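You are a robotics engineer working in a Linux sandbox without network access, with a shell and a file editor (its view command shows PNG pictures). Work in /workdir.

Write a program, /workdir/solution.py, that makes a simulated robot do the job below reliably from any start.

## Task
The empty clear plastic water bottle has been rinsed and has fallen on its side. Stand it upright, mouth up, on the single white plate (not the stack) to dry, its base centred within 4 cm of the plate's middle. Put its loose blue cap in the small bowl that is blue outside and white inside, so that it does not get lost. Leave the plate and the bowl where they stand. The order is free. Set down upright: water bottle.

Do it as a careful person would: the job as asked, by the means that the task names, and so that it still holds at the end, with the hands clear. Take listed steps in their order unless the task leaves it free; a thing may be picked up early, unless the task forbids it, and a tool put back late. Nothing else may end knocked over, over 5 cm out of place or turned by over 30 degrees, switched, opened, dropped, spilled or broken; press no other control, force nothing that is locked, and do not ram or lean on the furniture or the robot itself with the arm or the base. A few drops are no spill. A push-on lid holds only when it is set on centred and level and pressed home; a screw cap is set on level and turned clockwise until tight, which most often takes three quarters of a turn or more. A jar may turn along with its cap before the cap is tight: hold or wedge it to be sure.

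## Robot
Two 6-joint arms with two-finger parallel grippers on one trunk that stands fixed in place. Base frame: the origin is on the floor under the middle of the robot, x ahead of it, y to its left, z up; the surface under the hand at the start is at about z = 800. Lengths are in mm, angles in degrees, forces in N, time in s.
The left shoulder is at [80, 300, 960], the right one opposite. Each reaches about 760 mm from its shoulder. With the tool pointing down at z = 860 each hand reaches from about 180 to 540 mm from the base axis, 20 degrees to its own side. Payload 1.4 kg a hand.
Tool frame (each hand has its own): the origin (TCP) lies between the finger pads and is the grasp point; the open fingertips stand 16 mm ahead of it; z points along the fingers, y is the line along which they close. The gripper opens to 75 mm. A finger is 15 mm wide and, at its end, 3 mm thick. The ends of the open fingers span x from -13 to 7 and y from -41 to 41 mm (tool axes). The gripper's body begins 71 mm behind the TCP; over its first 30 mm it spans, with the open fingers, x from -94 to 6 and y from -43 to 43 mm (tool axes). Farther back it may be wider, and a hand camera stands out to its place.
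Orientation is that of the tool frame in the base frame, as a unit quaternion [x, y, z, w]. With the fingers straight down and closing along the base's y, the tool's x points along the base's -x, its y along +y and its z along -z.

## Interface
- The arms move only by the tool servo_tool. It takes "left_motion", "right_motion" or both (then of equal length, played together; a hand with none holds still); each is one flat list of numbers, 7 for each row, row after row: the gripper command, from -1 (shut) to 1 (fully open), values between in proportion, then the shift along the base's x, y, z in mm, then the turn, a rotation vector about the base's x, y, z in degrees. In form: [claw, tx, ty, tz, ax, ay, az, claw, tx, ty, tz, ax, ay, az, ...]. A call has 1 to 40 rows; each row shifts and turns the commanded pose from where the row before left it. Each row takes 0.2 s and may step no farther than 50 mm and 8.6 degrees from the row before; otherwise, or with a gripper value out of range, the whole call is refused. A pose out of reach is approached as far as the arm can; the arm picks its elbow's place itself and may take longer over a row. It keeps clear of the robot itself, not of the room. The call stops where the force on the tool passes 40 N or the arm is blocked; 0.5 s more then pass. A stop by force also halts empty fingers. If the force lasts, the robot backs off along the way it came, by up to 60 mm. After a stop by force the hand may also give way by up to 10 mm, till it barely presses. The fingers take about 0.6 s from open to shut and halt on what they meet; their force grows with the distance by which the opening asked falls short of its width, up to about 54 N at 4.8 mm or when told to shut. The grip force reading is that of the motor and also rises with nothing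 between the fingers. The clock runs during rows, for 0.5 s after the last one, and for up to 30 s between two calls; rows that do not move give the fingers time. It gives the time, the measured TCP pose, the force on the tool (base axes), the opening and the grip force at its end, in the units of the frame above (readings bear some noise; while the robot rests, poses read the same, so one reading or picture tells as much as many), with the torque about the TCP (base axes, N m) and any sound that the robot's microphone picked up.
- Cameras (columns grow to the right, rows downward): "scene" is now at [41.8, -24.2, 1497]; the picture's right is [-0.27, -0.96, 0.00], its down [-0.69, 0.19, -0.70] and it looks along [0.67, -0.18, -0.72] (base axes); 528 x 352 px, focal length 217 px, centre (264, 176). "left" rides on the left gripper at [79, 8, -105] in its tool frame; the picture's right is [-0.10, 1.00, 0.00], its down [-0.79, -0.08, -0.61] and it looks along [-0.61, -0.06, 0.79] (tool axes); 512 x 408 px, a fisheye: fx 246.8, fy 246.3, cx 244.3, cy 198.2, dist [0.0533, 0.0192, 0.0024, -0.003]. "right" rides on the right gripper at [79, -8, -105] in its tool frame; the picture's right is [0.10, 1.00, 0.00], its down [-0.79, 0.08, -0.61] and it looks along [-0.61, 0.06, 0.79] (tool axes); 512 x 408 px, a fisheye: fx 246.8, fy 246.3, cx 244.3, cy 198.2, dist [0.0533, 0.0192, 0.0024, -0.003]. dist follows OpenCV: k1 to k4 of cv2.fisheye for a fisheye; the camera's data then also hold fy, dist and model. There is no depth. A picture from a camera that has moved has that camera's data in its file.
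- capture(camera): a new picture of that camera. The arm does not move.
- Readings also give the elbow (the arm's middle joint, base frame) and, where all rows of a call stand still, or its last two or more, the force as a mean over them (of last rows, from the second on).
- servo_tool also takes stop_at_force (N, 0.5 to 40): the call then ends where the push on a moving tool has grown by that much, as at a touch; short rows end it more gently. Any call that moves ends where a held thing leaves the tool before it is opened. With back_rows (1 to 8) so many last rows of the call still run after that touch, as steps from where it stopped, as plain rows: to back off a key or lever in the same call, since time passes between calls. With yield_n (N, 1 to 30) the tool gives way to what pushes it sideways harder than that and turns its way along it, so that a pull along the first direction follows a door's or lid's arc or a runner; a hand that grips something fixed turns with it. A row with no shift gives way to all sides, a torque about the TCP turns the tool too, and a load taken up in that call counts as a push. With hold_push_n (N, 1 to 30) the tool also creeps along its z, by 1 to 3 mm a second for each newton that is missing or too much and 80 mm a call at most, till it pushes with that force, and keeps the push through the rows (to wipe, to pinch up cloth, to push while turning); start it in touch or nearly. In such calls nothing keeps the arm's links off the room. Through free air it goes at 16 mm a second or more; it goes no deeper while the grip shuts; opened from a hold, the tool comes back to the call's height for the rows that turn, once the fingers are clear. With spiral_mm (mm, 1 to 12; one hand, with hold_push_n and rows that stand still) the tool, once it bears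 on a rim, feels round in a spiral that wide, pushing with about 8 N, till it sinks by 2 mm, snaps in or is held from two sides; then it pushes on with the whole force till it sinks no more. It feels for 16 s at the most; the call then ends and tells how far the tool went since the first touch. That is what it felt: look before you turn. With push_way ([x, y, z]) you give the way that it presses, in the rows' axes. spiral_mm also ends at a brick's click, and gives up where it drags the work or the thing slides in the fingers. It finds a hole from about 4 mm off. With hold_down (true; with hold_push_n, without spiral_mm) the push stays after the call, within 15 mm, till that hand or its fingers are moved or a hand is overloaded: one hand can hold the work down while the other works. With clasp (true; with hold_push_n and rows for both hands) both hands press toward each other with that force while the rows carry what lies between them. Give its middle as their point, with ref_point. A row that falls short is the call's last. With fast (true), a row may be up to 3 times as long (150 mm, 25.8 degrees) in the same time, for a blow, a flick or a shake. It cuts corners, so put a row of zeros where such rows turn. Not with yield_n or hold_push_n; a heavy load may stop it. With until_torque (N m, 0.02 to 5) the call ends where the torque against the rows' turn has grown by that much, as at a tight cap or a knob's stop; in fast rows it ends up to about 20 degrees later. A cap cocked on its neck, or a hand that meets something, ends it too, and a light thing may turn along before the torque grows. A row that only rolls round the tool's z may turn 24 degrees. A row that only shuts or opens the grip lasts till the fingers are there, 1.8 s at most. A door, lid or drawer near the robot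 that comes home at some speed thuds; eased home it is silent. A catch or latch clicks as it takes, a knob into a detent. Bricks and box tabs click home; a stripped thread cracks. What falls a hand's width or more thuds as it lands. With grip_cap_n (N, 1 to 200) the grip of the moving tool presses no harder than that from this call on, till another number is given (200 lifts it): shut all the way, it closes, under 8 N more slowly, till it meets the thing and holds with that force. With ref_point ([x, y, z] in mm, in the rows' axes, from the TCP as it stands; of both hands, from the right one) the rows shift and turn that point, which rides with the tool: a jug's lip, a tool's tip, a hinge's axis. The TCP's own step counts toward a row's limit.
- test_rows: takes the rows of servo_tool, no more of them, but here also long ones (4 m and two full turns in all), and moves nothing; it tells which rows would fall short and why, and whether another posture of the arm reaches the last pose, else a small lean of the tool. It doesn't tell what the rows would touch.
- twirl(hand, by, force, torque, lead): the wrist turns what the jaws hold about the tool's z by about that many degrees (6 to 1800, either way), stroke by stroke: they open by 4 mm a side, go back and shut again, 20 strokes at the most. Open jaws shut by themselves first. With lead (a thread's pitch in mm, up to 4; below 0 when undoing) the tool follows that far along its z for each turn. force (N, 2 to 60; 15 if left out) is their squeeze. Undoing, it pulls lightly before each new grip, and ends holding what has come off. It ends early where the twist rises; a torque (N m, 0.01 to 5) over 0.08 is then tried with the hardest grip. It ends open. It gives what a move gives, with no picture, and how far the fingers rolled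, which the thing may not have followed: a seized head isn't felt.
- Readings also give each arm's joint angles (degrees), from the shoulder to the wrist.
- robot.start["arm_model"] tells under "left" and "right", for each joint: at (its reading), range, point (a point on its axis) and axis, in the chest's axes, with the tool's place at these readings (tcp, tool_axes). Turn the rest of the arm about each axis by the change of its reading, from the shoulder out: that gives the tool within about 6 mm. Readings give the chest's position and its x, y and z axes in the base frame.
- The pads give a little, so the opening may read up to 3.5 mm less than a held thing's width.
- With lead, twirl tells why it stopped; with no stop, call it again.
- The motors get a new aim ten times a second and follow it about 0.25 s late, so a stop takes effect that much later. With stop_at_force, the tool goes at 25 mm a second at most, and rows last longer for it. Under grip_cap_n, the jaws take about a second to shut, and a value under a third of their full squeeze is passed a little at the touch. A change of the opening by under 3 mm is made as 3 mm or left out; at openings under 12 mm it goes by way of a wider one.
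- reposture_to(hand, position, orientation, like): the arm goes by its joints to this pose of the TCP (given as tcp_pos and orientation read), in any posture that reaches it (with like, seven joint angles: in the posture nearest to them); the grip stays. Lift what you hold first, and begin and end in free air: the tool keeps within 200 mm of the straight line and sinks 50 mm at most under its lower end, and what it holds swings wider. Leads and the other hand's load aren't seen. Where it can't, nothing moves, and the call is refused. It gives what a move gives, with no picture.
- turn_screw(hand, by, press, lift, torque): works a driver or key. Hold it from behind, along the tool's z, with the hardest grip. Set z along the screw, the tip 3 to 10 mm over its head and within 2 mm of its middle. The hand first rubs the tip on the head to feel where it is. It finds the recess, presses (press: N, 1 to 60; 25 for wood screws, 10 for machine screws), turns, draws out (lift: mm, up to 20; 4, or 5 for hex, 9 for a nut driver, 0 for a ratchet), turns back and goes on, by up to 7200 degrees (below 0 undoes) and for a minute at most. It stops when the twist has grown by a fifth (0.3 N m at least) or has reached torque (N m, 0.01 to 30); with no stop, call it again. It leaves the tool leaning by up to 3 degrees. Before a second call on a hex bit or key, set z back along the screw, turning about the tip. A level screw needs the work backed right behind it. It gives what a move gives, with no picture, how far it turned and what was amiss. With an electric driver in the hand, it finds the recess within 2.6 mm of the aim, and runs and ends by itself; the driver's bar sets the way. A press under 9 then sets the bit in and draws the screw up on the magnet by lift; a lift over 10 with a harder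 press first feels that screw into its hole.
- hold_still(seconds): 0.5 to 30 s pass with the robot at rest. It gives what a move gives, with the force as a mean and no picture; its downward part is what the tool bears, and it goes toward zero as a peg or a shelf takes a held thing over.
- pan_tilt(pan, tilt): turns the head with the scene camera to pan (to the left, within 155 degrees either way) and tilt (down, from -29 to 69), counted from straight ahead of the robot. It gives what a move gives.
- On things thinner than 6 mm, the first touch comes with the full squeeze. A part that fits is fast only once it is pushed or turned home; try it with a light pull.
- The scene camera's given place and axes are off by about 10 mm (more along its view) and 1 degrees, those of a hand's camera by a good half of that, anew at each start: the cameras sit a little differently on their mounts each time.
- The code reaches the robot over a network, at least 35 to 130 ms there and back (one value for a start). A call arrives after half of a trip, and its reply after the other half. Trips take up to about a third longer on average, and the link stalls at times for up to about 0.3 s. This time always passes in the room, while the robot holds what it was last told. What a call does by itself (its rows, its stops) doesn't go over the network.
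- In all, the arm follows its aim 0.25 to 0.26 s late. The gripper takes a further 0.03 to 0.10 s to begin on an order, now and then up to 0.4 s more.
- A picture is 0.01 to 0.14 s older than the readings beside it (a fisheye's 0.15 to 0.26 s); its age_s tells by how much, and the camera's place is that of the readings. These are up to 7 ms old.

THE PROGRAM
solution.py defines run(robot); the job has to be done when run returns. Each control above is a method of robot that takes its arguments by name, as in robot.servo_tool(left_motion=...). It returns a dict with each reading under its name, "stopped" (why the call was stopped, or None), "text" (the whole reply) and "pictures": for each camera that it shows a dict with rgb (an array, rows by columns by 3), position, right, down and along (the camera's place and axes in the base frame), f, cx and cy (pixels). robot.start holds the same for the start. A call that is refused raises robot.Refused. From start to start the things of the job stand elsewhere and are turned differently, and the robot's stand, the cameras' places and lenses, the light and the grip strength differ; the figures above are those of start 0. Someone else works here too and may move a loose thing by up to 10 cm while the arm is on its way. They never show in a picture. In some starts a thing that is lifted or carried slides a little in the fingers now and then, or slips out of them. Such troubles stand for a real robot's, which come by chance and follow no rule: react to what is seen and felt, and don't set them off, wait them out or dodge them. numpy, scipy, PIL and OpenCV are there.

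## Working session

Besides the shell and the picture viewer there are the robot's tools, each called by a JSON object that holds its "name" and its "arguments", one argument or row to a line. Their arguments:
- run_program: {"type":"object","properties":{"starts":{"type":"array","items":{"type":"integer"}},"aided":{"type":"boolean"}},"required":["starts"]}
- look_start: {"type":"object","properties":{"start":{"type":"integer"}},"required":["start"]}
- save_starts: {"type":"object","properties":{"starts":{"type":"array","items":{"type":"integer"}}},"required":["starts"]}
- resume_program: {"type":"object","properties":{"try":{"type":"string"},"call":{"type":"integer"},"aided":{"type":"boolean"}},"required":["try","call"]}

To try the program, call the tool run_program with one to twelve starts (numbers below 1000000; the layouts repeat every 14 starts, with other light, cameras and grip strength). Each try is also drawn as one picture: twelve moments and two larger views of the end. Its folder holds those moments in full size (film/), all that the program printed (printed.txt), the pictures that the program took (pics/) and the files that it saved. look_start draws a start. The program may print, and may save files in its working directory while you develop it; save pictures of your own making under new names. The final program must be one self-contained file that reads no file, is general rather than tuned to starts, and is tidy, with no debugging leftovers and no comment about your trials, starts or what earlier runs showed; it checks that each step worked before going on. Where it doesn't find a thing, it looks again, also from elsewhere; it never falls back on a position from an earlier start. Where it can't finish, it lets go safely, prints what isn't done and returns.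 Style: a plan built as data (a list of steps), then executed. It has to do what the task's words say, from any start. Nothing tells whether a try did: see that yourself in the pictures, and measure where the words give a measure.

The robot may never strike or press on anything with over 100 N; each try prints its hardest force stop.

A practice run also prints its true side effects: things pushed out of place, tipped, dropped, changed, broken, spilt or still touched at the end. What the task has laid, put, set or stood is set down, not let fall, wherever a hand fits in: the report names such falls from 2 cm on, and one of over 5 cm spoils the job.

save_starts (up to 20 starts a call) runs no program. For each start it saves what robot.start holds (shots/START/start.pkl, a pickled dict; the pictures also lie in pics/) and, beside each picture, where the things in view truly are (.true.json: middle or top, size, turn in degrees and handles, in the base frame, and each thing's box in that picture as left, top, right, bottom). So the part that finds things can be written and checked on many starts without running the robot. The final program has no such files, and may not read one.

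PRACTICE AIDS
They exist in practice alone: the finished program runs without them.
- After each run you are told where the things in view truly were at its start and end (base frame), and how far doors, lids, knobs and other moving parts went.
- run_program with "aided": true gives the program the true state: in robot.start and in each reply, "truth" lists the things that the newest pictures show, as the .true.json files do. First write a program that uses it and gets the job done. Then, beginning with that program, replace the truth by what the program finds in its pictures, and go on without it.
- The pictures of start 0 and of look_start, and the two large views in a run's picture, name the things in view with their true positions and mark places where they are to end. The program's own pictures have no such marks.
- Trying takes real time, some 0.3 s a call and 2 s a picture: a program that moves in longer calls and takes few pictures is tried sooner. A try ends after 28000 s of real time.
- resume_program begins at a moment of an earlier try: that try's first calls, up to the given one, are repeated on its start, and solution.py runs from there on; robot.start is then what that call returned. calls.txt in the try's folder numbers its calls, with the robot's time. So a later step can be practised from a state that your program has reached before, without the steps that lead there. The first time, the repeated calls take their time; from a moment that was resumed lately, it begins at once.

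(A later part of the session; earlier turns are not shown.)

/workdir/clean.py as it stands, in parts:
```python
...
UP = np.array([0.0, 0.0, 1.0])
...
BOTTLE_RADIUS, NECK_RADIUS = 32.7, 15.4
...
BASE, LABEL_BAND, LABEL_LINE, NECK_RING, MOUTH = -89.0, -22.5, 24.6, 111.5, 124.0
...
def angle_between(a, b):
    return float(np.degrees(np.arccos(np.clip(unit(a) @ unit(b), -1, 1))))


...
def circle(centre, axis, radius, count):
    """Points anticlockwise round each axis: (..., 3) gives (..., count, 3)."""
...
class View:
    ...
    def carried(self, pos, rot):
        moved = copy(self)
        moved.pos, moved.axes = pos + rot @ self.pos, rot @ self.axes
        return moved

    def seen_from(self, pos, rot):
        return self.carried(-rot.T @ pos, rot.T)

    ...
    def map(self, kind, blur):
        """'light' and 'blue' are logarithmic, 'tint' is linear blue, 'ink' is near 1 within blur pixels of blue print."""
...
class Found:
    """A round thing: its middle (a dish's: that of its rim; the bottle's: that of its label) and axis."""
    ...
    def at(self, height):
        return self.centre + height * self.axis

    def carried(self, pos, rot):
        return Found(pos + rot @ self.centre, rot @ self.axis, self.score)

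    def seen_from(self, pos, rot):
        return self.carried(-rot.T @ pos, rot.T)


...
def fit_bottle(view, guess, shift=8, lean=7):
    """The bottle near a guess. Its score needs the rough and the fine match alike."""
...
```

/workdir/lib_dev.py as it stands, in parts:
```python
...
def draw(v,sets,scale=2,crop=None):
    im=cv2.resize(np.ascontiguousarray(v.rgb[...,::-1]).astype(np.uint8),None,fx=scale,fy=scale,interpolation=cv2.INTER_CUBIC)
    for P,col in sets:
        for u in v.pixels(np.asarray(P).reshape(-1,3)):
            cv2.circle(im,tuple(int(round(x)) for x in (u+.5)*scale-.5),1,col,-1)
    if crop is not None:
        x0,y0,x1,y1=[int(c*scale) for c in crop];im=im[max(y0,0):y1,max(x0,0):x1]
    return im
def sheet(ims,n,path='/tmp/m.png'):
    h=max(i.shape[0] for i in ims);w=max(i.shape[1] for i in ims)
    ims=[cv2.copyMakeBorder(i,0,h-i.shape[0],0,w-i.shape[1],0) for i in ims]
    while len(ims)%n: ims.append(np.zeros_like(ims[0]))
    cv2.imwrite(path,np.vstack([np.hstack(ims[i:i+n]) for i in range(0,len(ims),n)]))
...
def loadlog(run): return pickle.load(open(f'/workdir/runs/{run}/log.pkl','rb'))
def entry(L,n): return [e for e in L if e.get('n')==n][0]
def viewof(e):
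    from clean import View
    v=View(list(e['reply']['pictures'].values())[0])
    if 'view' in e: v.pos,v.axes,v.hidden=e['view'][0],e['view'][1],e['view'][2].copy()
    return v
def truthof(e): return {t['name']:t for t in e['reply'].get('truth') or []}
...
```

```bash
cd /workdir && cat parts/c_kin.py parts/d_arm.py parts/e_job.py parts/z_dev.py; cat lib_dev.py /tmp/v.py build.sh
```

```text
# ---------------------------------------------------------------- the arms

class Linkage:
    """Closed-form kinematics of one arm. Joints: yaw, shoulder, elbow, pitch, swing, roll (degrees)."""

    LOW = np.array([-100, -40, 26, -79, -79, -110])
    HIGH = np.array([100, 105, 160, 79, 79, 110])

    def __init__(self, model, chest):
        point, axis = np.array(model["point"]) + chest, np.array(model["axis"])
        wrist = point[6] + axis[6] * ((point[5] - point[6]) @ axis[6])
        self.foot = np.array([point[0, 0], point[0, 1], point[1, 2]])
        self.offset = np.linalg.norm(point[1] - self.foot)
        self.upper, self.fore, self.drop = np.linalg.norm(np.diff([*point[[1, 3, 4]], wrist], axis=0), axis=1)
        self.crook = model["at"][3] - angle_between(point[3] - point[1], point[4] - point[3])
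        self.wrist = np.array(model["tool_axes"]) @ (wrist - chest - model["tcp"])

    def joints(self, pos, rot):
        wrist = pos + rot @ self.wrist - self.foot
        yaw = np.degrees(np.arctan2(wrist[..., 1], wrist[..., 0]))
        ahead, side, along = heading(yaw), heading(yaw + 90), rot[..., 2]
        swing = (along * side).sum(-1)
        link = unit(along - swing[..., None] * side)
        end = wrist - self.drop * link
        out, up = (end * ahead).sum(-1) - self.offset, end[..., 2]
        cosine = (out ** 2 + up ** 2 - self.upper ** 2 - self.fore ** 2) / (2 * self.upper * self.fore)
        bend = np.arccos(np.clip(cosine, -1, 1))
        shoulder = np.arctan2(out, up) - np.arctan2(self.fore * np.sin(bend), self.upper + self.fore * np.cos(bend))
        elbow = bend + np.radians(self.crook)
        pitch = np.arctan2((link * ahead).sum(-1), link[..., 2]) % (2 * np.pi) - shoulder - elbow
        level = np.cross(side, link)
        roll = np.arctan2((rot[..., 0] * np.cross(along, level)).sum(-1), (rot[..., 0] * level).sum(-1))
        return np.stack([yaw, *np.degrees([shoulder, elbow, pitch, np.arcsin(np.clip(swing, -1, 1)), roll])], -1)

    def pose(self, joints):
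        ahead, side = heading(joints[..., 0]), heading(joints[..., 0] + 90)
        _, shoulder, elbow, pitch, swing, roll = np.radians(np.moveaxis(joints, -1, 0))[..., None]
        upper, fore, link = (np.sin(a) * ahead + np.cos(a) * UP for a in
                             (shoulder, shoulder + elbow - np.radians(self.crook), shoulder + elbow + pitch))
        along, level = link * np.cos(swing) + side * np.sin(swing), np.cross(side, link)
        across = level * np.cos(roll) + np.cross(along, level) * np.sin(roll)
        rot = np.stack([across, np.cross(along, across), along], -1)
        wrist = self.foot + self.offset * ahead + self.upper * upper + self.fore * fore + self.drop * link
        return wrist - rot @ self.wrist, rot

    def slack(self, pos, rot):
        """Degrees left to the nearest joint's end; below zero where the pose is out of reach."""
        joints = self.joints(pos, rot)
        return np.minimum(joints - self.LOW, self.HIGH - joints).min(-1)


class Setback(Exception):
    """A step did not work, or things are not as they were seen."""


def hand_points(gap):
    """Points on the outside of a hand, in its tool frame."""
    finger = np.array(FINGER_HULL) + [0, gap / 2, 0]
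    return np.vstack([finger, finger * [1, -1, 1], *(lattice(*box) for box in HAND_BOXES)])


class Room:
    """Where the things are believed to be, and how much room that leaves."""

    def __init__(self):
        self.plate = self.bowl = self.cap = self.bottle = None

    def plate_floor(self):
        return np.array([*self.plate.centre[:2], COUNTER + PLATE_FLOOR])

    def clearance(self, points, floor=COUNTER, mind_bottle=True):
        """The least distance of each set of points from the floor, the dishes and the bottle."""
        gaps = [points[..., 2] - floor]
        for dish, profile in ((self.plate, PLATE_PROFILE), (self.bowl, BOWL_PROFILE)):
            if dish:
                out = np.linalg.norm((points - dish.centre)[..., :2], axis=-1)
                beside, above = out - profile[0][-1], points[..., 2] - COUNTER - np.interp(out, *profile)
                gaps.append(np.maximum(beside, above))
        if self.bottle and mind_bottle:
            height = np.clip((points - self.bottle.centre) @ self.bottle.axis, BASE + 15, MOUTH - 25)
            gaps.append(np.linalg.norm(points - self.bottle.at(height[..., None]), axis=-1) - BOTTLE_RADIUS)
        return np.min(gaps, 0).min(-1)


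class Arm:
    """One arm with its hand and camera. Poses given to it are true ones: it allows for its skew and its play."""

    PLAY = np.array([0.35, 1.0, 0.65, 0.6, 0.55, 0.4])
    DROOP_LEVER = 270.0
    SHARES = np.linspace(0, 1, 241)[:, None]

    def __init__(self, robot, name, room):
        self.robot, self.name, self.room, self.readings = robot, name, room, robot.start
        self.linkage = Linkage(robot.start["arm_model"][name], np.array(robot.start["chest position"]))
        self.aim, self.way = self.linkage.joints(*self.reading()), np.zeros(6)
        self.skew, self.claw, self.load = np.eye(3), 1.0, None
        self.mount = mount_error(View(robot.start["pictures"][name]).seen_from(*self.reading()), self.gap())
        self.looked_from = None

    def reading(self):
        return (np.array(self.readings[f"{self.name}_tcp_pos"]),
                Rotation.from_quat(self.readings[f"{self.name}_orientation"]).as_matrix())

    def gap(self):
        return self.readings[f"{self.name}_finger_gap"]

    def true(self, pos, rot):
        """The true pose at a reading. Where the fingers point lower than is read, they also hang lower."""
        true = rot @ self.skew
        return pos - self.DROOP_LEVER * (rot - true)[..., 2, 2, None] * UP, true

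    def read(self, pos, rot):
        """The reading at a true pose."""
        read = rot @ self.skew.T
        return pos + self.DROOP_LEVER * (read - rot)[..., 2, 2, None] * UP, read

    def pose(self):
        return self.true(*self.reading())

    def joints(self, pos, rot):
        return self.linkage.joints(*self.read(pos, rot))

    def slack(self, pos, rot):
        return self.linkage.slack(*self.read(pos, rot))

    def bearing(self, point):
        """Heading from the shoulder to a point."""
        x, y, _ = point - self.linkage.foot
        return np.degrees(np.arctan2(y, x))

    def points(self):
        """The hand and the bottle that it may hold, in the tool frame."""
        return np.vstack([hand_points(self.gap()), *([hull(self.load, BOTTLE_OUTLINE)] if self.load else [])])

    def facing(self, point, rot, distance):
        """The pose that points at a point from that distance, leaning outwards from rot as far as reach demands."""
        rots = turn(np.arange(0, 50, 1.5)[:, None] * heading(self.bearing(point) - 90)) @ rot
        positions = point - distance * rots[..., 2]
        best = np.argmax(np.minimum(self.slack(positions, rots), 2))
        return positions[best], rots[best]

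    def look(self):
        """A view from the hand's camera. The room's edges in it tell the hand's skew, which goes with its posture."""
        pos, rot = self.reading()
        view = View(self.robot.capture(camera=self.name)["pictures"][self.name]).seen_from(pos, rot)
        view.pos += self.mount
        hide_hand(view, self.gap())
        doubt = 3.5 if self.looked_from is None else min(1.2 + np.linalg.norm(turn_of(rot @ self.looked_from.T)) / 40, 3)
        self.skew = rot.T @ room_turn(view.carried(*self.pose()), doubt) @ rot @ self.skew
        self.looked_from = rot
        return view.carried(*self.pose())

    def play(self, rows, **options):
        """Run rows of shifts and turns with the present grip."""
        for first in range(0, len(rows), 40):
            motion = [float(value) for row in rows[first:first + 40] for value in (self.claw, *row)]
            self.readings = self.robot.servo_tool(**{f"{self.name}_motion": motion}, **options)
            if self.readings["stopped"]:
                self.aim = self.linkage.joints(*self.reading())
                raise Setback(f"the {self.name} arm stopped: {self.readings['stopped']}")

    def grip(self, gap, squeeze=200.0):
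        self.claw = gap / (OPEN / 2) - 1
        self.play([np.zeros(6)] * (5 if gap == 0 else 2), grip_cap_n=squeeze)

    def send(self, aims):
        """Command these joint angles one after the other, and come to rest."""
        aims = np.vstack([self.aim, aims])
        positions, rots = self.linkage.pose(aims)
        rows = []
        for step in np.hstack([np.diff(positions, axis=0), turn_of(rots[1:] @ np.swapaxes(rots[:-1], 1, 2))]):
            parts = int(max(np.linalg.norm(step[:3]) / 48, np.linalg.norm(step[3:]) / 8.4)) + 1
            rows += [step / parts] * parts
        for step in np.diff(aims, axis=0):
            self.way = np.clip(self.way + 2 * step / self.PLAY, -1, 1)
        self.aim = aims[-1]
        self.play(rows + [np.zeros(6)])

    def follow(self, positions, rots, pace, keep_sag):
        """Run along a dense path at about pace mm a row, leading each joint by its play."""
        spin = np.linalg.norm(turn_of(rots[1:] @ np.swapaxes(rots[:-1], 1, 2)), axis=1)
        effort = np.cumsum(np.maximum(np.linalg.norm(np.diff(positions, axis=0), axis=1), 5.5 * spin))
        time = np.linspace(0, 1, int(1.4 * effort[-1] / pace) + 3)[1:]
        picks = np.minimum(np.searchsorted(effort, (3 - 2 * time) * time ** 2 * effort[-1]) + 1, len(effort))
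        now, wanted = self.linkage.joints(*self.reading()), self.joints(positions[picks], rots[picks])
        sag, way, aims = self.aim - now - self.way * self.PLAY / 2, self.way, []
        for before, joints, share in zip([now, *wanted], wanted, time):
            way = np.clip(way + (joints - before) / 0.1, -1, 1)
            aims.append(joints + way * self.PLAY / 2 + sag * (1 if keep_sag else 1 - share))
        self.send(aims)

    def line(self, pos, rot):
        start, start_rot = self.pose()
        return start + self.SHARES * (pos - start), turn(self.SHARES * turn_of(rot @ start_rot.T)) @ start_rot

    def slide(self, pos, rot, pace=15, within=2.0):
        """Go straight to a pose nearby, and correct until the readings agree."""
        for _ in range(3):
            self.follow(*self.line(pos, rot), pace, keep_sag=True)
            miss = np.linalg.norm(self.pose()[0] - pos)
            if miss < within:
                break
        if miss > 15:
            raise Setback(f"the {self.name} hand is held up")

    def travel(self, pos, rot):
        """Go to a pose along the lowest path that is within reach and keeps clear of things."""
        first, last = self.joints(*self.pose()), self.joints(pos, rot)
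        swept = self.true(*self.linkage.pose(first + self.SHARES * (last - first)))
        arch = np.sin(np.pi * self.SHARES).clip(0) ** 0.7 * UP
        paths = [(positions + rise * arch, rots) for rise in (0, 20, 40, 65, 90, 130, 180)
                 for positions, rots in (self.line(pos, rot), swept)]

        def shortfall(path):
            positions, rots = path[0][::6], path[1][::6]
            slack = self.slack(positions, rots)
            room = self.room.clearance(placed(self.points(), positions, rots), COUNTER + 30)
            return max(min(slack[0], slack[-1], 0) - slack.min() - 2, min(room[0], room[-1], 25) - room.min() - 3, 0)

        path = min(paths, key=shortfall)
        if shortfall(path) > 15 or self.slack(pos, rot) < -5 or self.room.clearance(placed(self.points(), pos, rot)) < 5:
            raise Setback(f"the {self.name} arm has no clear way")
        self.follow(*path, 28 if self.claw == -1 else 42, keep_sag=False)

    def touch_down(self, depth):
        """Sink in small steps until the hand lags behind them, then take the push off again."""
        pos, rot = self.linkage.pose(self.aim)
        free, lags = self.aim, 0
        for down in np.arange(4, depth, 4):
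            height = self.pose()[0][2]
            self.send([self.linkage.joints(pos - down * UP, rot)])
            free, lags = (free, lags + 1) if height - self.pose()[0][2] < 2 else (self.aim, 0)
            if lags == 2:
                self.send([free])
                return
        raise Setback(f"the {self.name} hand felt nothing under it")

    def back_off(self, distance):
        """Draw the hand back along its fingers."""
        pos, rot = self.pose()
        self.slide(*self.facing(pos, rot, distance), within=10)

    def park(self):
        side = 1 if self.name == "left" else -1
        pos, rot = np.array([330.0, 435.0 * side, 1000.0]), pointing(22 * side, 15)
        if np.linalg.norm(self.pose()[0] - pos) > 30:
            self.travel(pos, rot)


# ---------------------------------------------------------------- grasps

# A grip on the bottle: how far the fingers slant towards the camera's side, at what height they hold,
# on which side the camera is (1: the base's), and how much less it is liked than the first.
Grip = namedtuple("Grip", "slant height side handicap")
STANDING_GRIPS = [Grip(12, 22, 1, 0), Grip(20, 22, 1, 2), Grip(20, 8, 1, 4)]
TURNING_GRIPS = [Grip(slant, 22 * side, side, abs(slant) / 4 + 2 * (side < 0))
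                 for slant in (12, 0, -12) for side in (1, -1)]
Grasp = namedtuple("Grasp", "merit margin arm grip inward")


def bottle_grasp_pose(bottle, grip, inward):
    """The tool's pose with the bottle between the fingers, which come in across it along inward."""
    axis = grip.side * bottle.axis
    inward = unit(inward - (inward @ axis)[..., None] * axis)
    cos, sin = np.cos(np.radians(grip.slant)), np.sin(np.radians(grip.slant))
    z, x = cos * inward - sin * axis, -cos * axis - sin * inward
    return bottle.at(grip.height) - 5 * z, np.stack([x, np.cross(z, x), z], -1)


def standing_pose(held, base, yaw):
    """The tool's pose that stands the held bottle (tool frame) on the point base, the fingers pointing along yaw."""
    rot = swing_onto(held.axis, UP)
    rot = turn((np.asarray(yaw)[..., None] - np.degrees(np.arctan2(rot[1, 2], rot[0, 2]))) * UP) @ rot
    return base - rot @ held.at(BASE), rot


def best_standing_yaw(arm, held):
    """The heading from which the arm can stand the bottle on the plate and withdraw, and the margin that is left."""
    base = arm.room.plate_floor()
    yaws = arm.bearing(base) + np.arange(-180, 180, 5)
    pos, rot = standing_pose(held, base, yaws)
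    slack = np.min([arm.slack(pos + shift, rot) for shift in (0, 45 * UP, -70 * rot[..., 2])], 0)
    clear = arm.room.clearance(placed(hand_points(OPEN), pos, rot), mind_bottle=False)
    margin = np.minimum(slack + 4, clear - 2).clip(max=12)
    best = np.argmax(margin - 0.03 * np.abs(arm.joints(pos, rot)[:, 4]))
    return yaws[best], margin[best]


def plan_bottle_grasp(arms, bottle, grips):
    """The grasp that leaves most reach and room. A standing grip must also be fit to stand the bottle up."""
    sunk = np.clip(hull(bottle, BOTTLE_OUTLINE)[:, 2].min() - COUNTER, -6, 6) * UP
    inwards, grasps = circle([0, 0, 0], bottle.axis, 1.0, 90), []
    for arm, grip in product(arms, grips):
        pos, rot = bottle_grasp_pose(bottle, grip, inwards)
        slack = np.minimum(arm.slack(pos, rot), arm.slack(pos - 45 * rot[..., 2], rot)).clip(max=8) + 4
        if grip in STANDING_GRIPS:
            slack = slack.clip(max=best_standing_yaw(arm, bottle.seen_from(pos[0], rot[0]))[1])
        clear = arm.room.clearance(placed(hand_points(OPEN), pos - sunk, rot), COUNTER - 4, False).clip(max=14)
        margin = np.minimum(slack, clear)
        merit = 2 * margin + slack + clear - 6 * inwards[:, 2] - grip.handicap
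        best = np.argmax(merit)
        grasps.append(Grasp(merit[best], margin[best], arm, grip, inwards[best]))
    return max(grasps, key=lambda grasp: grasp.merit)


def plan_laying_pose(arms, grasp):
    """The tool's pose that lays the bottle, held by that grasp, over the plate where a standing grip can take it."""
    options = []
    for yaw in range(0, 360, 15):
        laid = Found(grasp.arm.room.plate_floor() + (BOTTLE_RADIUS + 10) * UP - 15 * heading(yaw), heading(yaw))
        down, up = plan_bottle_grasp([grasp.arm], laid, [grasp.grip]), plan_bottle_grasp(arms, laid, STANDING_GRIPS)
        options.append((min(down.merit, up.merit) + 0.2 * up.merit, bottle_grasp_pose(laid, down.grip, down.inward)))
    return max(options, key=lambda option: option[0])[1]


def cap_grasp_pose(cap, rot, above):
    """The cap between the ends of the fingers, which stay that far above what it lies on."""
    height = above - CAP_HEIGHT / 2 - (np.array(FINGER_OUTLINE) @ np.swapaxes(rot, -1, -2))[..., 2].min(-1)
    ahead = (2.5 * rot[..., 2, 0] - height) / rot[..., 2, 2]
    return cap.centre + 2.5 * rot[..., 0] - ahead[..., None] * rot[..., 2], rot


def plan_cap_grasp(arms, room):
    """The arm and the orientation that leave most room round the cap, and keep it in the camera's sight."""
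    cap, bowl, options = room.cap, room.bowl, []
    angles = np.array(list(product(range(-90, 91, 10), (8, 15, 22, 30, 38))))
    sight = np.array([0, 0, 16]) + np.linspace(0.2, 0.9, 12)[:, None] * CAMERA
    for arm in arms:
        rot = np.array([pointing(arm.bearing(cap.centre) + yaw, lean) for yaw, lean in angles])
        pos = cap_grasp_pose(cap, rot, 2)[0]
        at_bowl = arm.slack(*arm.facing(bowl.at(-30), pointing(arm.bearing(bowl.centre), 15), 0))
        slack = np.minimum(arm.slack(pos, rot), arm.slack(pos + 60 * UP, rot)).clip(max=min(at_bowl + 5, 6))
        clear = room.clearance(placed(hand_points(CAP_OPENING), pos, rot), floor=0).clip(max=15)
        seen = room.clearance(placed(sight, pos, rot), floor=0).clip(max=12)
        merit = 3 * slack + clear + 0.7 * seen - np.abs(angles - [0, 15]) @ [0.03, 0.2]
        best = np.argmax(merit)
        options.append((merit[best], slack[best], arm, rot[best]))
    _, slack, arm, rot = max(options, key=lambda option: option[0])
    if slack < -4:
        raise Setback("no grasp reaches the cap")
    return arm, rot


# ---- development wrapper
import pickle, sys, time, traceback
np.set_printoptions(precision=1, suppress=True, linewidth=200)
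LOG, TRUTH, STATE = [], {}, {}
def _caller():
    f, names = sys._getframe(2), []
    while f:
        if isinstance(f.f_locals.get('self'), Job) and f.f_code.co_name[0] not in '_<': names.append(f.f_code.co_name)
        f = f.f_back
    return '/'.join(names[::-1])
class Spy:
    def __init__(self, robot):
        self.r, self.Refused, self.start = robot, robot.Refused, robot.start
        STATE['last'] = robot.start; LOG.append(dict(tag='start', kw={}, reply=robot.start)); self.note(robot.start); self.n = 0
    def note(self, r):
        for t in r.get('truth') or []:
            if t['name'] in ('water bottle', 'lid', 'side plate', 'rice bowl'):
                old = TRUTH.get(t['name'])
                if old and (t['name'] in ('side plate', 'rice bowl') or not STATE.get('shut')) and np.linalg.norm(np.subtract(old['centre'], t['centre'])) > 4: print('   !! truth moved', STATE.get('n'), t['name'], old['centre'], t['centre'])
                TRUTH[t['name']] = t
    def __getattr__(self, name):
        def call(**kw):
            assert self.n < 320, 'too long'
            m = kw.get('left_motion') or kw.get('right_motion'); was = STATE.get('claw'); STATE['claw'] = m[0] if m else was; STATE['shut'] = -1 in (was, STATE['claw'])
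            tag = _caller(); r = getattr(self.r, name)(**kw); self.n += 1; STATE['n'] = self.n
            if 'left_tcp_pos' in r: STATE['last'] = r
            LOG.append(dict(tag=tag, name=name, kw=kw, reply=r, last={k: v for k, v in STATE['last'].items() if k not in ('pictures', 'text', 'truth')}, n=self.n)); self.note(r)
            if r.get('stopped'): print('   STOP', self.n, r['stopped'])
            for l in r.get('text', '').split('\n'):
                if 'sound' in l or 'heard' in l: print('   ', self.n, l)
            return r
        return call
def _truth(name):
    t = TRUTH.get({'plate': 'side plate', 'bowl': 'rice bowl', 'cap': 'lid', 'bottle': 'water bottle'}[name])
    return (np.array(t['centre']) + [0, 0, {'plate': 9, 'bowl': 28}.get(name, 0)], t['tilt']) if t else (np.zeros(3), 0)
def _show(name, fit):
    if not fit: return f'{name} none'
    c, tilt = _truth(name); mid = fit.at((BASE + MOUTH) / 2) if name == 'bottle' else fit.centre
    return f"{name} {fit.score:.2f} at {mid.round()} " + (f"err {mid - c} " if TRUTH else '') + (f"tilt {angle_between(fit.axis, UP):.1f}/{tilt} hd {np.degrees(np.arctan2(fit.axis[1], fit.axis[0])):.0f}" if name == 'bottle' else '')
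def _wrap(cls, name, after):
    inner = getattr(cls, name)
    def outer(self, *a, **k):
        try: out = inner(self, *a, **k)
        except Setback as e:
            if cls is Job: print(f'  {STATE.get("n")} {name} raised {e}')
            raise
        after(self, out, *a, **k); return out
    setattr(cls, name, outer)
def _moved(what):
    def after(arm, out, pos, rot, *a, **k):
        p, r = arm.pose()
        print(f"{STATE['n']} t{arm.readings['clock']:.0f} {arm.name} {what} {pos.round()} err {p - pos} {np.linalg.norm(turn_of(r @ rot.T)):.1f}deg slack {arm.slack(pos, rot):.0f} lean {angle_between(rot[:, 2], -UP):.0f} gap {arm.gap()}")
    return after
def _looked(arm, view):
    LOG[-1].update(view=(view.pos, view.axes, view.hidden), pose=arm.pose(), skew=arm.skew, load=arm.load and vars(arm.load), room={k: v and vars(v) for k, v in vars(arm.room).items()})
    print(f"{STATE['n']}   look {LOG[-1]['tag']} skew {turn_of(arm.skew)}")
_wrap(Arm, 'slide', _moved('slide')); _wrap(Arm, 'travel', _moved('travel')); _wrap(Arm, 'look', _looked)
_wrap(Arm, 'grip', lambda arm, out, gap, *a: print(f"{STATE['n']} grip {gap} -> {arm.gap()} {arm.readings[arm.name + '_finger_force']}"))
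_wrap(Arm, 'touch_down', lambda arm, out, d: print(f"{STATE['n']} touched", [round(e['last'][arm.name + '_tcp_pos'][2], 1) for e in LOG[-12:] if 'last' in e]))
_wrap(Job, 'sight', lambda job, out, kind, *a: print('     sight', _show(kind.name, out)))
_wrap(Job, 'track', lambda job, out, kind, *a: print('     track', _show(kind.name, out)))
_wrap(Job, 'held_bottle', lambda job, out, *a: print('     held', _show('bottle', out), 'grip', job.arm.load.at(22), 'slant', np.degrees(job.arm.load.axis[1:])))
_wrap(Job, 'survey', lambda job, out: [print('     hint', ' | '.join(_show(k.name, f) for f in h[:3])) for k, h in job.hints.items()])
_wrap(Job, 'plate_has_stayed', lambda job, out: print('     stayed', out, _show('plate', job.room.plate), list(job.head_errors.values())))
_wrap(Job, 'bottle_is_on_plate', lambda job, out: print('     on plate', out, _show('bottle', job.room.bottle)))
_pbg = plan_bottle_grasp
def plan_bottle_grasp(arms, bottle, grips):
    g = _pbg(arms, bottle, grips)
    if sys._getframe(1).f_code.co_name != 'plan_laying_pose': print(f'     grasp {g.arm.name} {tuple(g.grip)} margin {g.margin:.1f} inward {g.inward}')
    return g
_run = run
def run(robot):
    import io
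    real, buf = sys.stdout, io.StringIO(); sys.stdout = buf
    try: _run(Spy(robot))
    except Exception: traceback.print_exc(file=sys.stdout)
    finally:
        pickle.dump(LOG, open('log.pkl', 'wb')); sys.stdout = real; open('trace.txt', 'w').write(buf.getvalue())
        print('\n'.join(l[:200] for l in buf.getvalue().split('\n') if any(w in l for w in ('Setback', 'STOP', '!!', 'Done', 'Not done', 'Error', 'sound', 'File'))))
import pickle,json,os,numpy as np,cv2
def load(s):
    d=pickle.load(open(f'/workdir/shots/{s}/start.pkl','rb'))
    T={}
    for c in ['scene','left','right']:
        for t in json.load(open(f'/workdir/shots/{s}/pics/000_{c}.true.json'))['things']:
            T[t['name']]=t
    return d,T
def project(p,P):
    P=np.asarray(P,float)-np.asarray(p['position'])
    x=P@np.asarray(p['right']);y=P@np.asarray(p['down']);z=P@np.asarray(p['along'])
    if p.get('model')=='fisheye':
        r=np.hypot(x,y)+1e-9;t=np.arctan2(r,z);k=p['dist']
        td=t*(1+k[0]*t**2+k[1]*t**4+k[2]*t**6+k[3]*t**8)
        return p['cx']+p['f']*td*x/r,p['cy']+p['fy']*td*y/r
    return p['cx']+p['f']*x/z,p['cy']+p['f']*y/z
def ray(v,uv):
    d=(np.asarray(uv,float)-v.centre)/v.focal
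    if v.dist is not None:
        r=np.linalg.norm(d,axis=-1,keepdims=True)+1e-9
        ts=np.linspace(0,1.5,2000);t=np.interp(r,ts*np.polyval([*v.dist[::-1],1],ts*ts),ts)
        d=np.concatenate([d/r*np.sin(t),np.cos(t)],-1)
    else: d=np.concatenate([d,np.ones(d.shape[:-1]+(1,))],-1)
    return d@v.axes.T
def draw(v,sets,scale=2,crop=None):
    im=cv2.resize(np.ascontiguousarray(v.rgb[...,::-1]).astype(np.uint8),None,fx=scale,fy=scale,interpolation=cv2.INTER_CUBIC)
    for P,col in sets:
        for u in v.pixels(np.asarray(P).reshape(-1,3)):
            cv2.circle(im,tuple(int(round(x)) for x in (u+.5)*scale-.5),1,col,-1)
    if crop is not None:
        x0,y0,x1,y1=[int(c*scale) for c in crop];im=im[max(y0,0):y1,max(x0,0):x1]
    return im
def sheet(ims,n,path='/tmp/m.png'):
    h=max(i.shape[0] for i in ims);w=max(i.shape[1] for i in ims)
    ims=[cv2.copyMakeBorder(i,0,h-i.shape[0],0,w-i.shape[1],0) for i in ims]
    while len(ims)%n: ims.append(np.zeros_like(ims[0]))
    cv2.imwrite(path,np.vstack([np.hstack(ims[i:i+n]) for i in range(0,len(ims),n)]))
STARTS=[s for s in range(20) if s not in (9,10)]
def showlog(run,tags,n=3,scale=1.0):
    L=pickle.load(open(f'/workdir/runs/{run}/log.pkl','rb'));ims=[]
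    for t,r,s in L:
        if t in tags:
            for p in r['pictures'].values():
                im=cv2.resize(np.ascontiguousarray(p['rgb'][...,::-1]),None,fx=scale,fy=scale,interpolation=cv2.INTER_CUBIC);cv2.putText(im,t,(5,20),0,0.6,(0,255,255),2);ims.append(im)
    sheet(ims,n)
def pics(run,tags=None):
    L=pickle.load(open(f'/workdir/runs/{run}/log.pkl','rb'));out=[]
    for t,r,s in L:
        if r.get('pictures') and t!='start' and (tags is None or t in tags):
            for c,p in r['pictures'].items(): out.append((t,p,{x['name']:x for x in r.get('truth',[])},s))
    return out
def handpose(s,h):
    from scipy.spatial.transform import Rotation
    return np.array(s[h+'_tcp_pos']),Rotation.from_quat(s[h+'_orientation']).as_matrix()
def loadlog(run): return pickle.load(open(f'/workdir/runs/{run}/log.pkl','rb'))
def entry(L,n): return [e for e in L if e.get('n')==n][0]
def viewof(e):
    from clean import View
    v=View(list(e['reply']['pictures'].values())[0])
    if 'view' in e: v.pos,v.axes,v.hidden=e['view'][0],e['view'][1],e['view'][2].copy()
    return v
def truthof(e): return {t['name']:t for t in e['reply'].get('truth') or []}
def show(run,ns,n=3,scale=1.0):
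    L=loadlog(run);ims=[]
    for k in ns:
        e=entry(L,k);im=draw(viewof(e),[],scale);cv2.putText(im,f"{k} {e['tag'][:30]}",(5,20),0,0.6,(0,255,255),2);ims.append(im)
    sheet(ims,n)
import sys;sys.path.insert(0,'/workdir')
from lib_dev import *
ims=[]
for a in sys.argv[2:]:
    run,ns=a.split(':');L=loadlog(run)
    for k in ns.split(','):
        if k.isdigit(): es=[entry(L,int(k))]
        else: es=[e for e in L[1:] if e['name']=='capture' and k in e['tag']]
        for e in es:
            im=draw(viewof(e),[],0.95);cv2.putText(im,f"{run[4:]} {e['n']} {e['tag'][:22]}",(5,20),0,0.6,(0,255,255),2);ims.append(im)
sheet(ims,int(sys.argv[1]))
cd /workdir/parts; cat a0_const.py a_geom.py b_see.py c_kin.py d_arm.py e_job.py f_steps.py > ../clean.py
if [ "$1" = final ]; then cp ../clean.py ../solution.py; else cat ../clean.py z_dev.py > ../solution.py; fi
```

```bash
cd /workdir && python3 /tmp/v.py 3 010_start35:32,35,76,121,123,134,138,150,162; head -12 runs/010_start35/trace.txt | cut -c1-200; ls runs/010_start35; cat runs/010_start35/calls.txt | sed -n 118,138p | cut -c1-200
```

```text
1 t3 left travel [ 330.  435. 1000.] err [-0.2 -1.  -0.8] 0.2deg slack 13 lean 15 gap 75.0
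2 t5 right travel [ 330. -435. 1000.] err [-1.4  0.4 -0.5] 0.3deg slack 13 lean 15 gap 75.0
     hint plate 0.67 at [538.  41. 819.] err [6.4 6.  0.5]  | plate 0.67 at [536.  40. 820.] err [4.1 4.8 1.2]  | plate 0.65 at [538.  43. 819.] err [ 5.9  8.1 -0.2] 
     hint bowl 0.70 at [ 503. -323.  857.] err [8.1 1.7 0.3]  | bowl 0.70 at [ 503. -322.  858.] err [7.8 2.9 0.8]  | bowl 0.70 at [ 502. -324.  857.] err [ 7.5  1.4 -0.1] 
     hint bottle 0.36 at [556. 123. 832.] err [ 19.1   8.4 -14.9] tilt 98.9/106 hd -92
     hint cap 0.74 at [ 457. -196.  806.] err [ 7.3  3.6 -0.1]  | cap 0.74 at [ 460. -197.  804.] err [ 9.7  3.3 -1.5]  | cap 0.24 at [ 715. -378.  806.] err [ 265.3 -177.7    0. ] 
5 t12 right travel [ 484. -322.  956.] err [ 0.1 -0.3 -0.4] 0.2deg slack 7 lean 10 gap 75.0
6   look cap_is_in_bowl/seek/view_of skew [-2.3  2.4 -2.8]
     sight bowl 0.75 at [ 499. -323.  857.] err [3.9 1.6 0.3] 
7 t14 right travel [ 431. -203.  959.] err [-1.   0.6 -2.1] 0.4deg slack 15 lean 10 gap 75.0
8   look find_cap/seek/view_of skew [-2.8  3.  -4.4]
     sight cap 0.77 at [ 451. -192.  805.] err [ 1.   7.8 -1. ] 
calls.txt
film
film.png
log.pkl
pics
printed.txt
solution.py
trace.txt
118 229.3 s capture
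119 232.1 s servo_tool
120 234.1 s servo_tool
121 234.1 s capture
122 242.4 s servo_tool
123 242.5 s capture
124 243.5 s capture
125 245.8 s servo_tool
126 245.9 s capture
127 248.4 s servo_tool
128 248.5 s capture
129 251.3 s servo_tool
130 251.4 s capture
131 253.4 s servo_tool
132 254.5 s servo_tool
133 255.5 s servo_tool
134 255.6 s capture
135 257.7 s servo_tool
136 260.1 s servo_tool
137 262.3 s servo_tool
138 262.4 s capture
```

View /tmp/m.png

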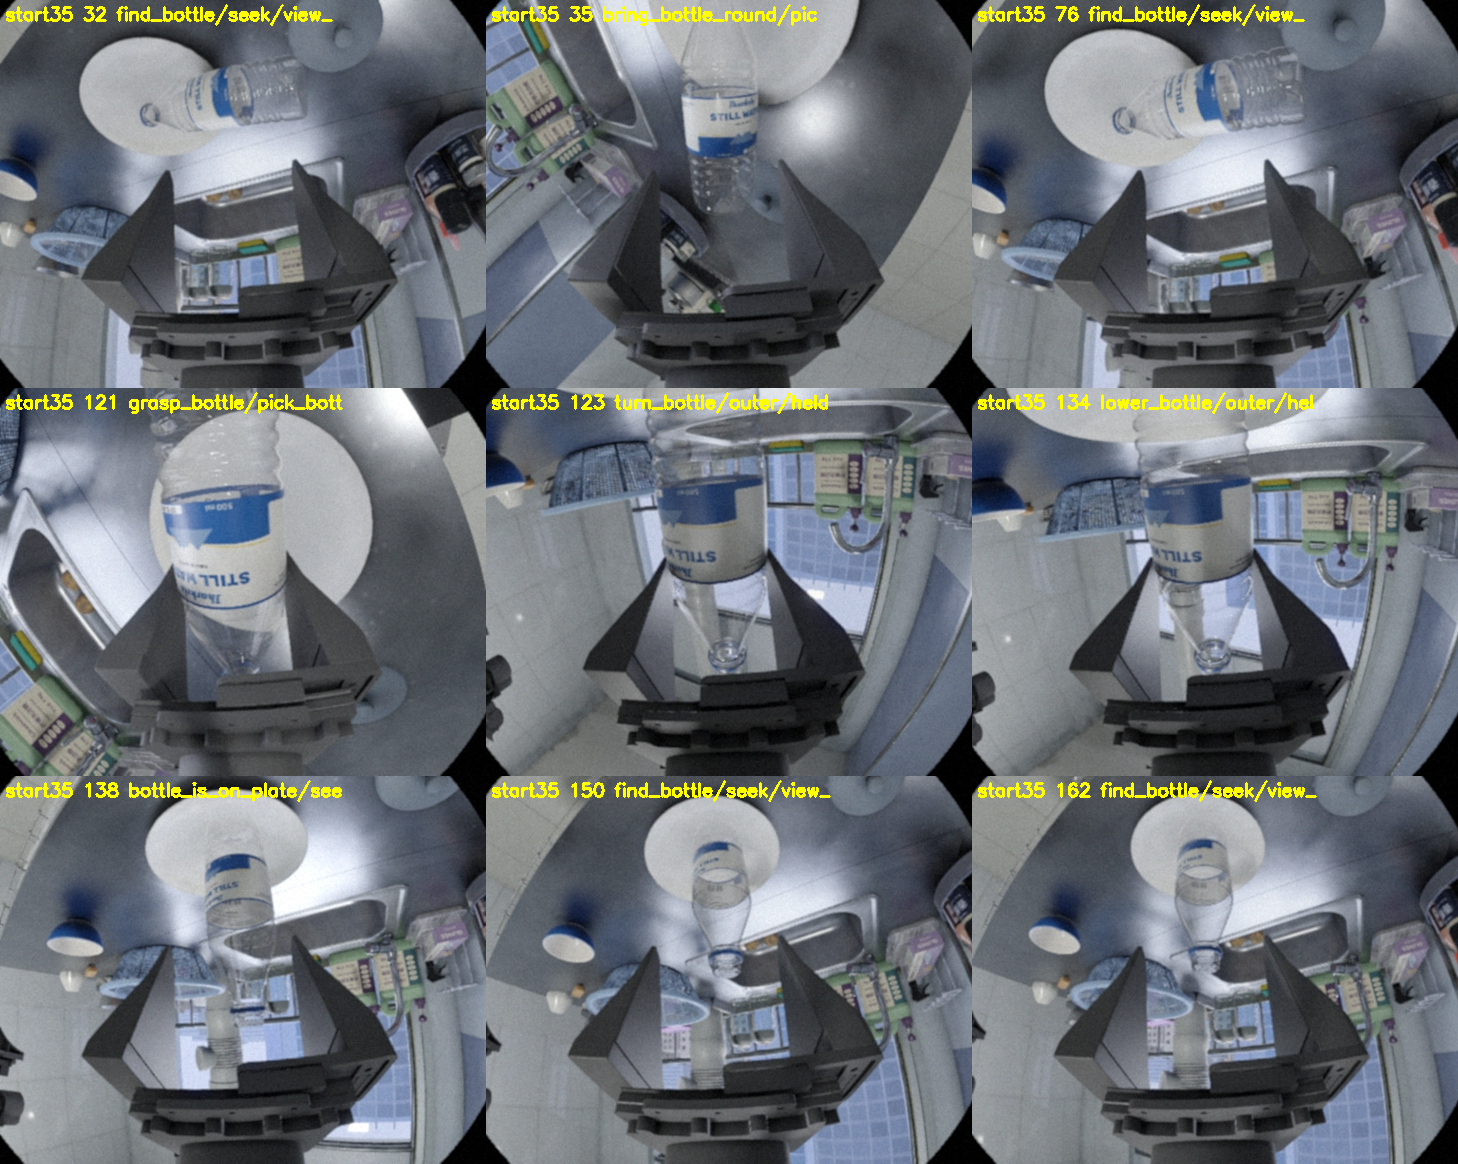

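```bash
cd /workdir && cat /tmp/u.py; python3 -c "
from lib_dev import *
L=loadlog('010_start35')
for n in (32,118,121,123,126,134):
    print(n,truthof(entry(L,n)).get('water bottle'))
"; ls runs; nproc
```

```text
import sys,re,glob,time;sys.path.insert(0,'/workdir')
from lib_dev import *
from clean import *
np.set_printoptions(precision=1,suppress=True,linewidth=200)
rng=np.random.default_rng(1)
for run in sys.argv[1:]:
    L=loadlog(run);looks=[e for e in L if 'view' in e]
    for i,e in enumerate(looks):
        pos,rot=e['pose'];v=viewof(e).seen_from(pos,rot)
        if not e['load']:
            if e['tag'].startswith('grasp_bottle'): ref=(v,fit_bottle(v,Found(**e['room']['bottle']).seen_from(pos,rot),8,6))
            continue
        t=time.time();f=follow_label(*ref,v);t=time.time()-t;out=[]
        for d in ([25,0,0,0],[-15,0,0,0],[10,3,0,15],[5,-3,0,-15]):
            R=turn([0,-d[3],0]);p=-np.array([d[0],0,d[1]]);g=follow_label(ref[0].carried(p,R),ref[1].carried(p,R),v);out.append(f'{g.score:.2f} {np.linalg.norm(g.at(BASE)-f.at(BASE)):.1f}')
        print(run,e['n'],e['tag'][:12],f'{f.score:.2f} grip',f.at(22),'slant',np.degrees(f.axis[1:]),f'{t:.1f}s',out)
32 {'name': 'water bottle', 'centre': [537.0, 115.0, 847.0], 'size': [64.0, 64.0, 213.0], 'yaw': 134.0, 'tilt': 106, 'foot_top_z': [781.0, 914.0]}
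118 {'name': 'water bottle', 'centre': [533.0, 43.0, 842.0], 'size': [64.0, 64.0, 213.0], 'yaw': -34.0, 'tilt': 95, 'foot_top_z': [794.0, 889.0]}
121 {'name': 'water bottle', 'centre': [533.0, 43.0, 891.0], 'size': [64.0, 64.0, 213.0], 'yaw': -34.0, 'tilt': 95, 'foot_top_z': [842.0, 940.0]}
123 {'name': 'water bottle', 'centre': [532.0, 37.0, 947.0], 'size': [64.0, 64.0, 213.0], 'yaw': -71.0, 'tilt': 3, 'foot_top_z': [838.0, 1056.0]}
126 {'name': 'water bottle', 'centre': [526.0, 45.0, 926.0], 'size': [64.0, 64.0, 213.0], 'yaw': -74.0, 'tilt': 9, 'foot_top_z': [814.0, 1039.0]}
134 {'name': 'water bottle', 'centre': [529.0, 49.0, 923.0], 'size': [64.0, 64.0, 213.0], 'yaw': -73.0, 'tilt': 12, 'foot_top_z': [810.0, 1036.0]}
002_start1
003_start3
004_start1
004_start8
005_start3
006_start3
007_start3
008_start0
008_start1
008_start2
008_start4
008_start5
008_start6
009_start14
009_start15
009_start16
009_start17
009_start18
009_start19
009_start20
009_start21
009_start22
009_start25
009_start26
009_start27
010_start22
010_start26
010_start28
010_start29
010_start30
010_start31
010_start32
010_start33
010_start34
010_start35
010_start36
010_start39
2
```

```bash
cd /workdir && cat > /tmp/h.py <<'E'
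import sys;sys.path.insert(0,'/workdir')
from lib_dev import *
from clean import *
np.set_printoptions(precision=1,suppress=True,linewidth=200)
def rings(b): return np.vstack([circle(b.at(h),b.axis,r,40) for h,r in ((LABEL_BAND,BOTTLE_RADIUS),(LABEL_LINE,BOTTLE_RADIUS),(NECK_RING,NECK_RADIUS),(BASE,28))])
L=loadlog(sys.argv[1]);ims=[]
looks=[e for e in L if 'view' in e]
for n in map(int,sys.argv[2].split(',')):
    e=entry(L,n);pos,rot=e['pose'];v=viewof(e).seen_from(pos,rot)
    nxt=[x for x in looks if x['n']>n][0]
    g=Found(**e['load']) if e['load'] else Found(**e['room']['bottle']).seen_from(pos,rot)
    f=fit_bottle(v,g,8,7)
    print(n,'prev',g.at(22),np.degrees(g.axis[1:]),'model',round(f.score,2),f.at(22),np.degrees(f.axis[1:]),'tilt',round(angle_between(f.carried(pos,rot).axis,UP),1),truthof(e).get('water bottle',{}).get('tilt'))
    ims.append(draw(v,[(rings(g),(0,0,255)),(rings(f),(0,255,0))],2.5,(130,0,350,330)))
sheet(ims,3)
E
python3 /tmp/h.py 010_start35 118,121,123,126,134,175
```

```text
118 prev [-0.7 -0.6  3.3] [ -0.7 -11.9] model 0.53 [-2.3 -2.5  3.8] [ -1.3 -12. ] tilt 94.2 95
121 prev [-2.2 -0.   3.6] [ -0.  -12.1] model 0.37 [-6.5  2.5  3.6] [  3.5 -18.3] tilt 88.7 95
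123 prev [-3.6  0.8  4.1] [ -0.4 -13.8] model 0.26 [-0.3 -2.4 32.1] [-1.8 -5.4] tilt 8.2 3
126 prev [-4.1 -8.  15.7] [ -1.  -19.6] model 0.31 [-5.4  1.  19.4] [  2.9 -18.6] tilt 3.4 9
134 prev [-3.7 -8.  15.9] [ -1.7 -19.3] model 0.3 [ 0.1  1.1 18.6] [ -1.  -11.1] tilt 11.4 12
175 prev [-6.3  0.  10.2] [  0. -18.] model 0.38 [ 0.4  1.4 23.4] [ -1.6 -13.8] tilt 1.6 0
```

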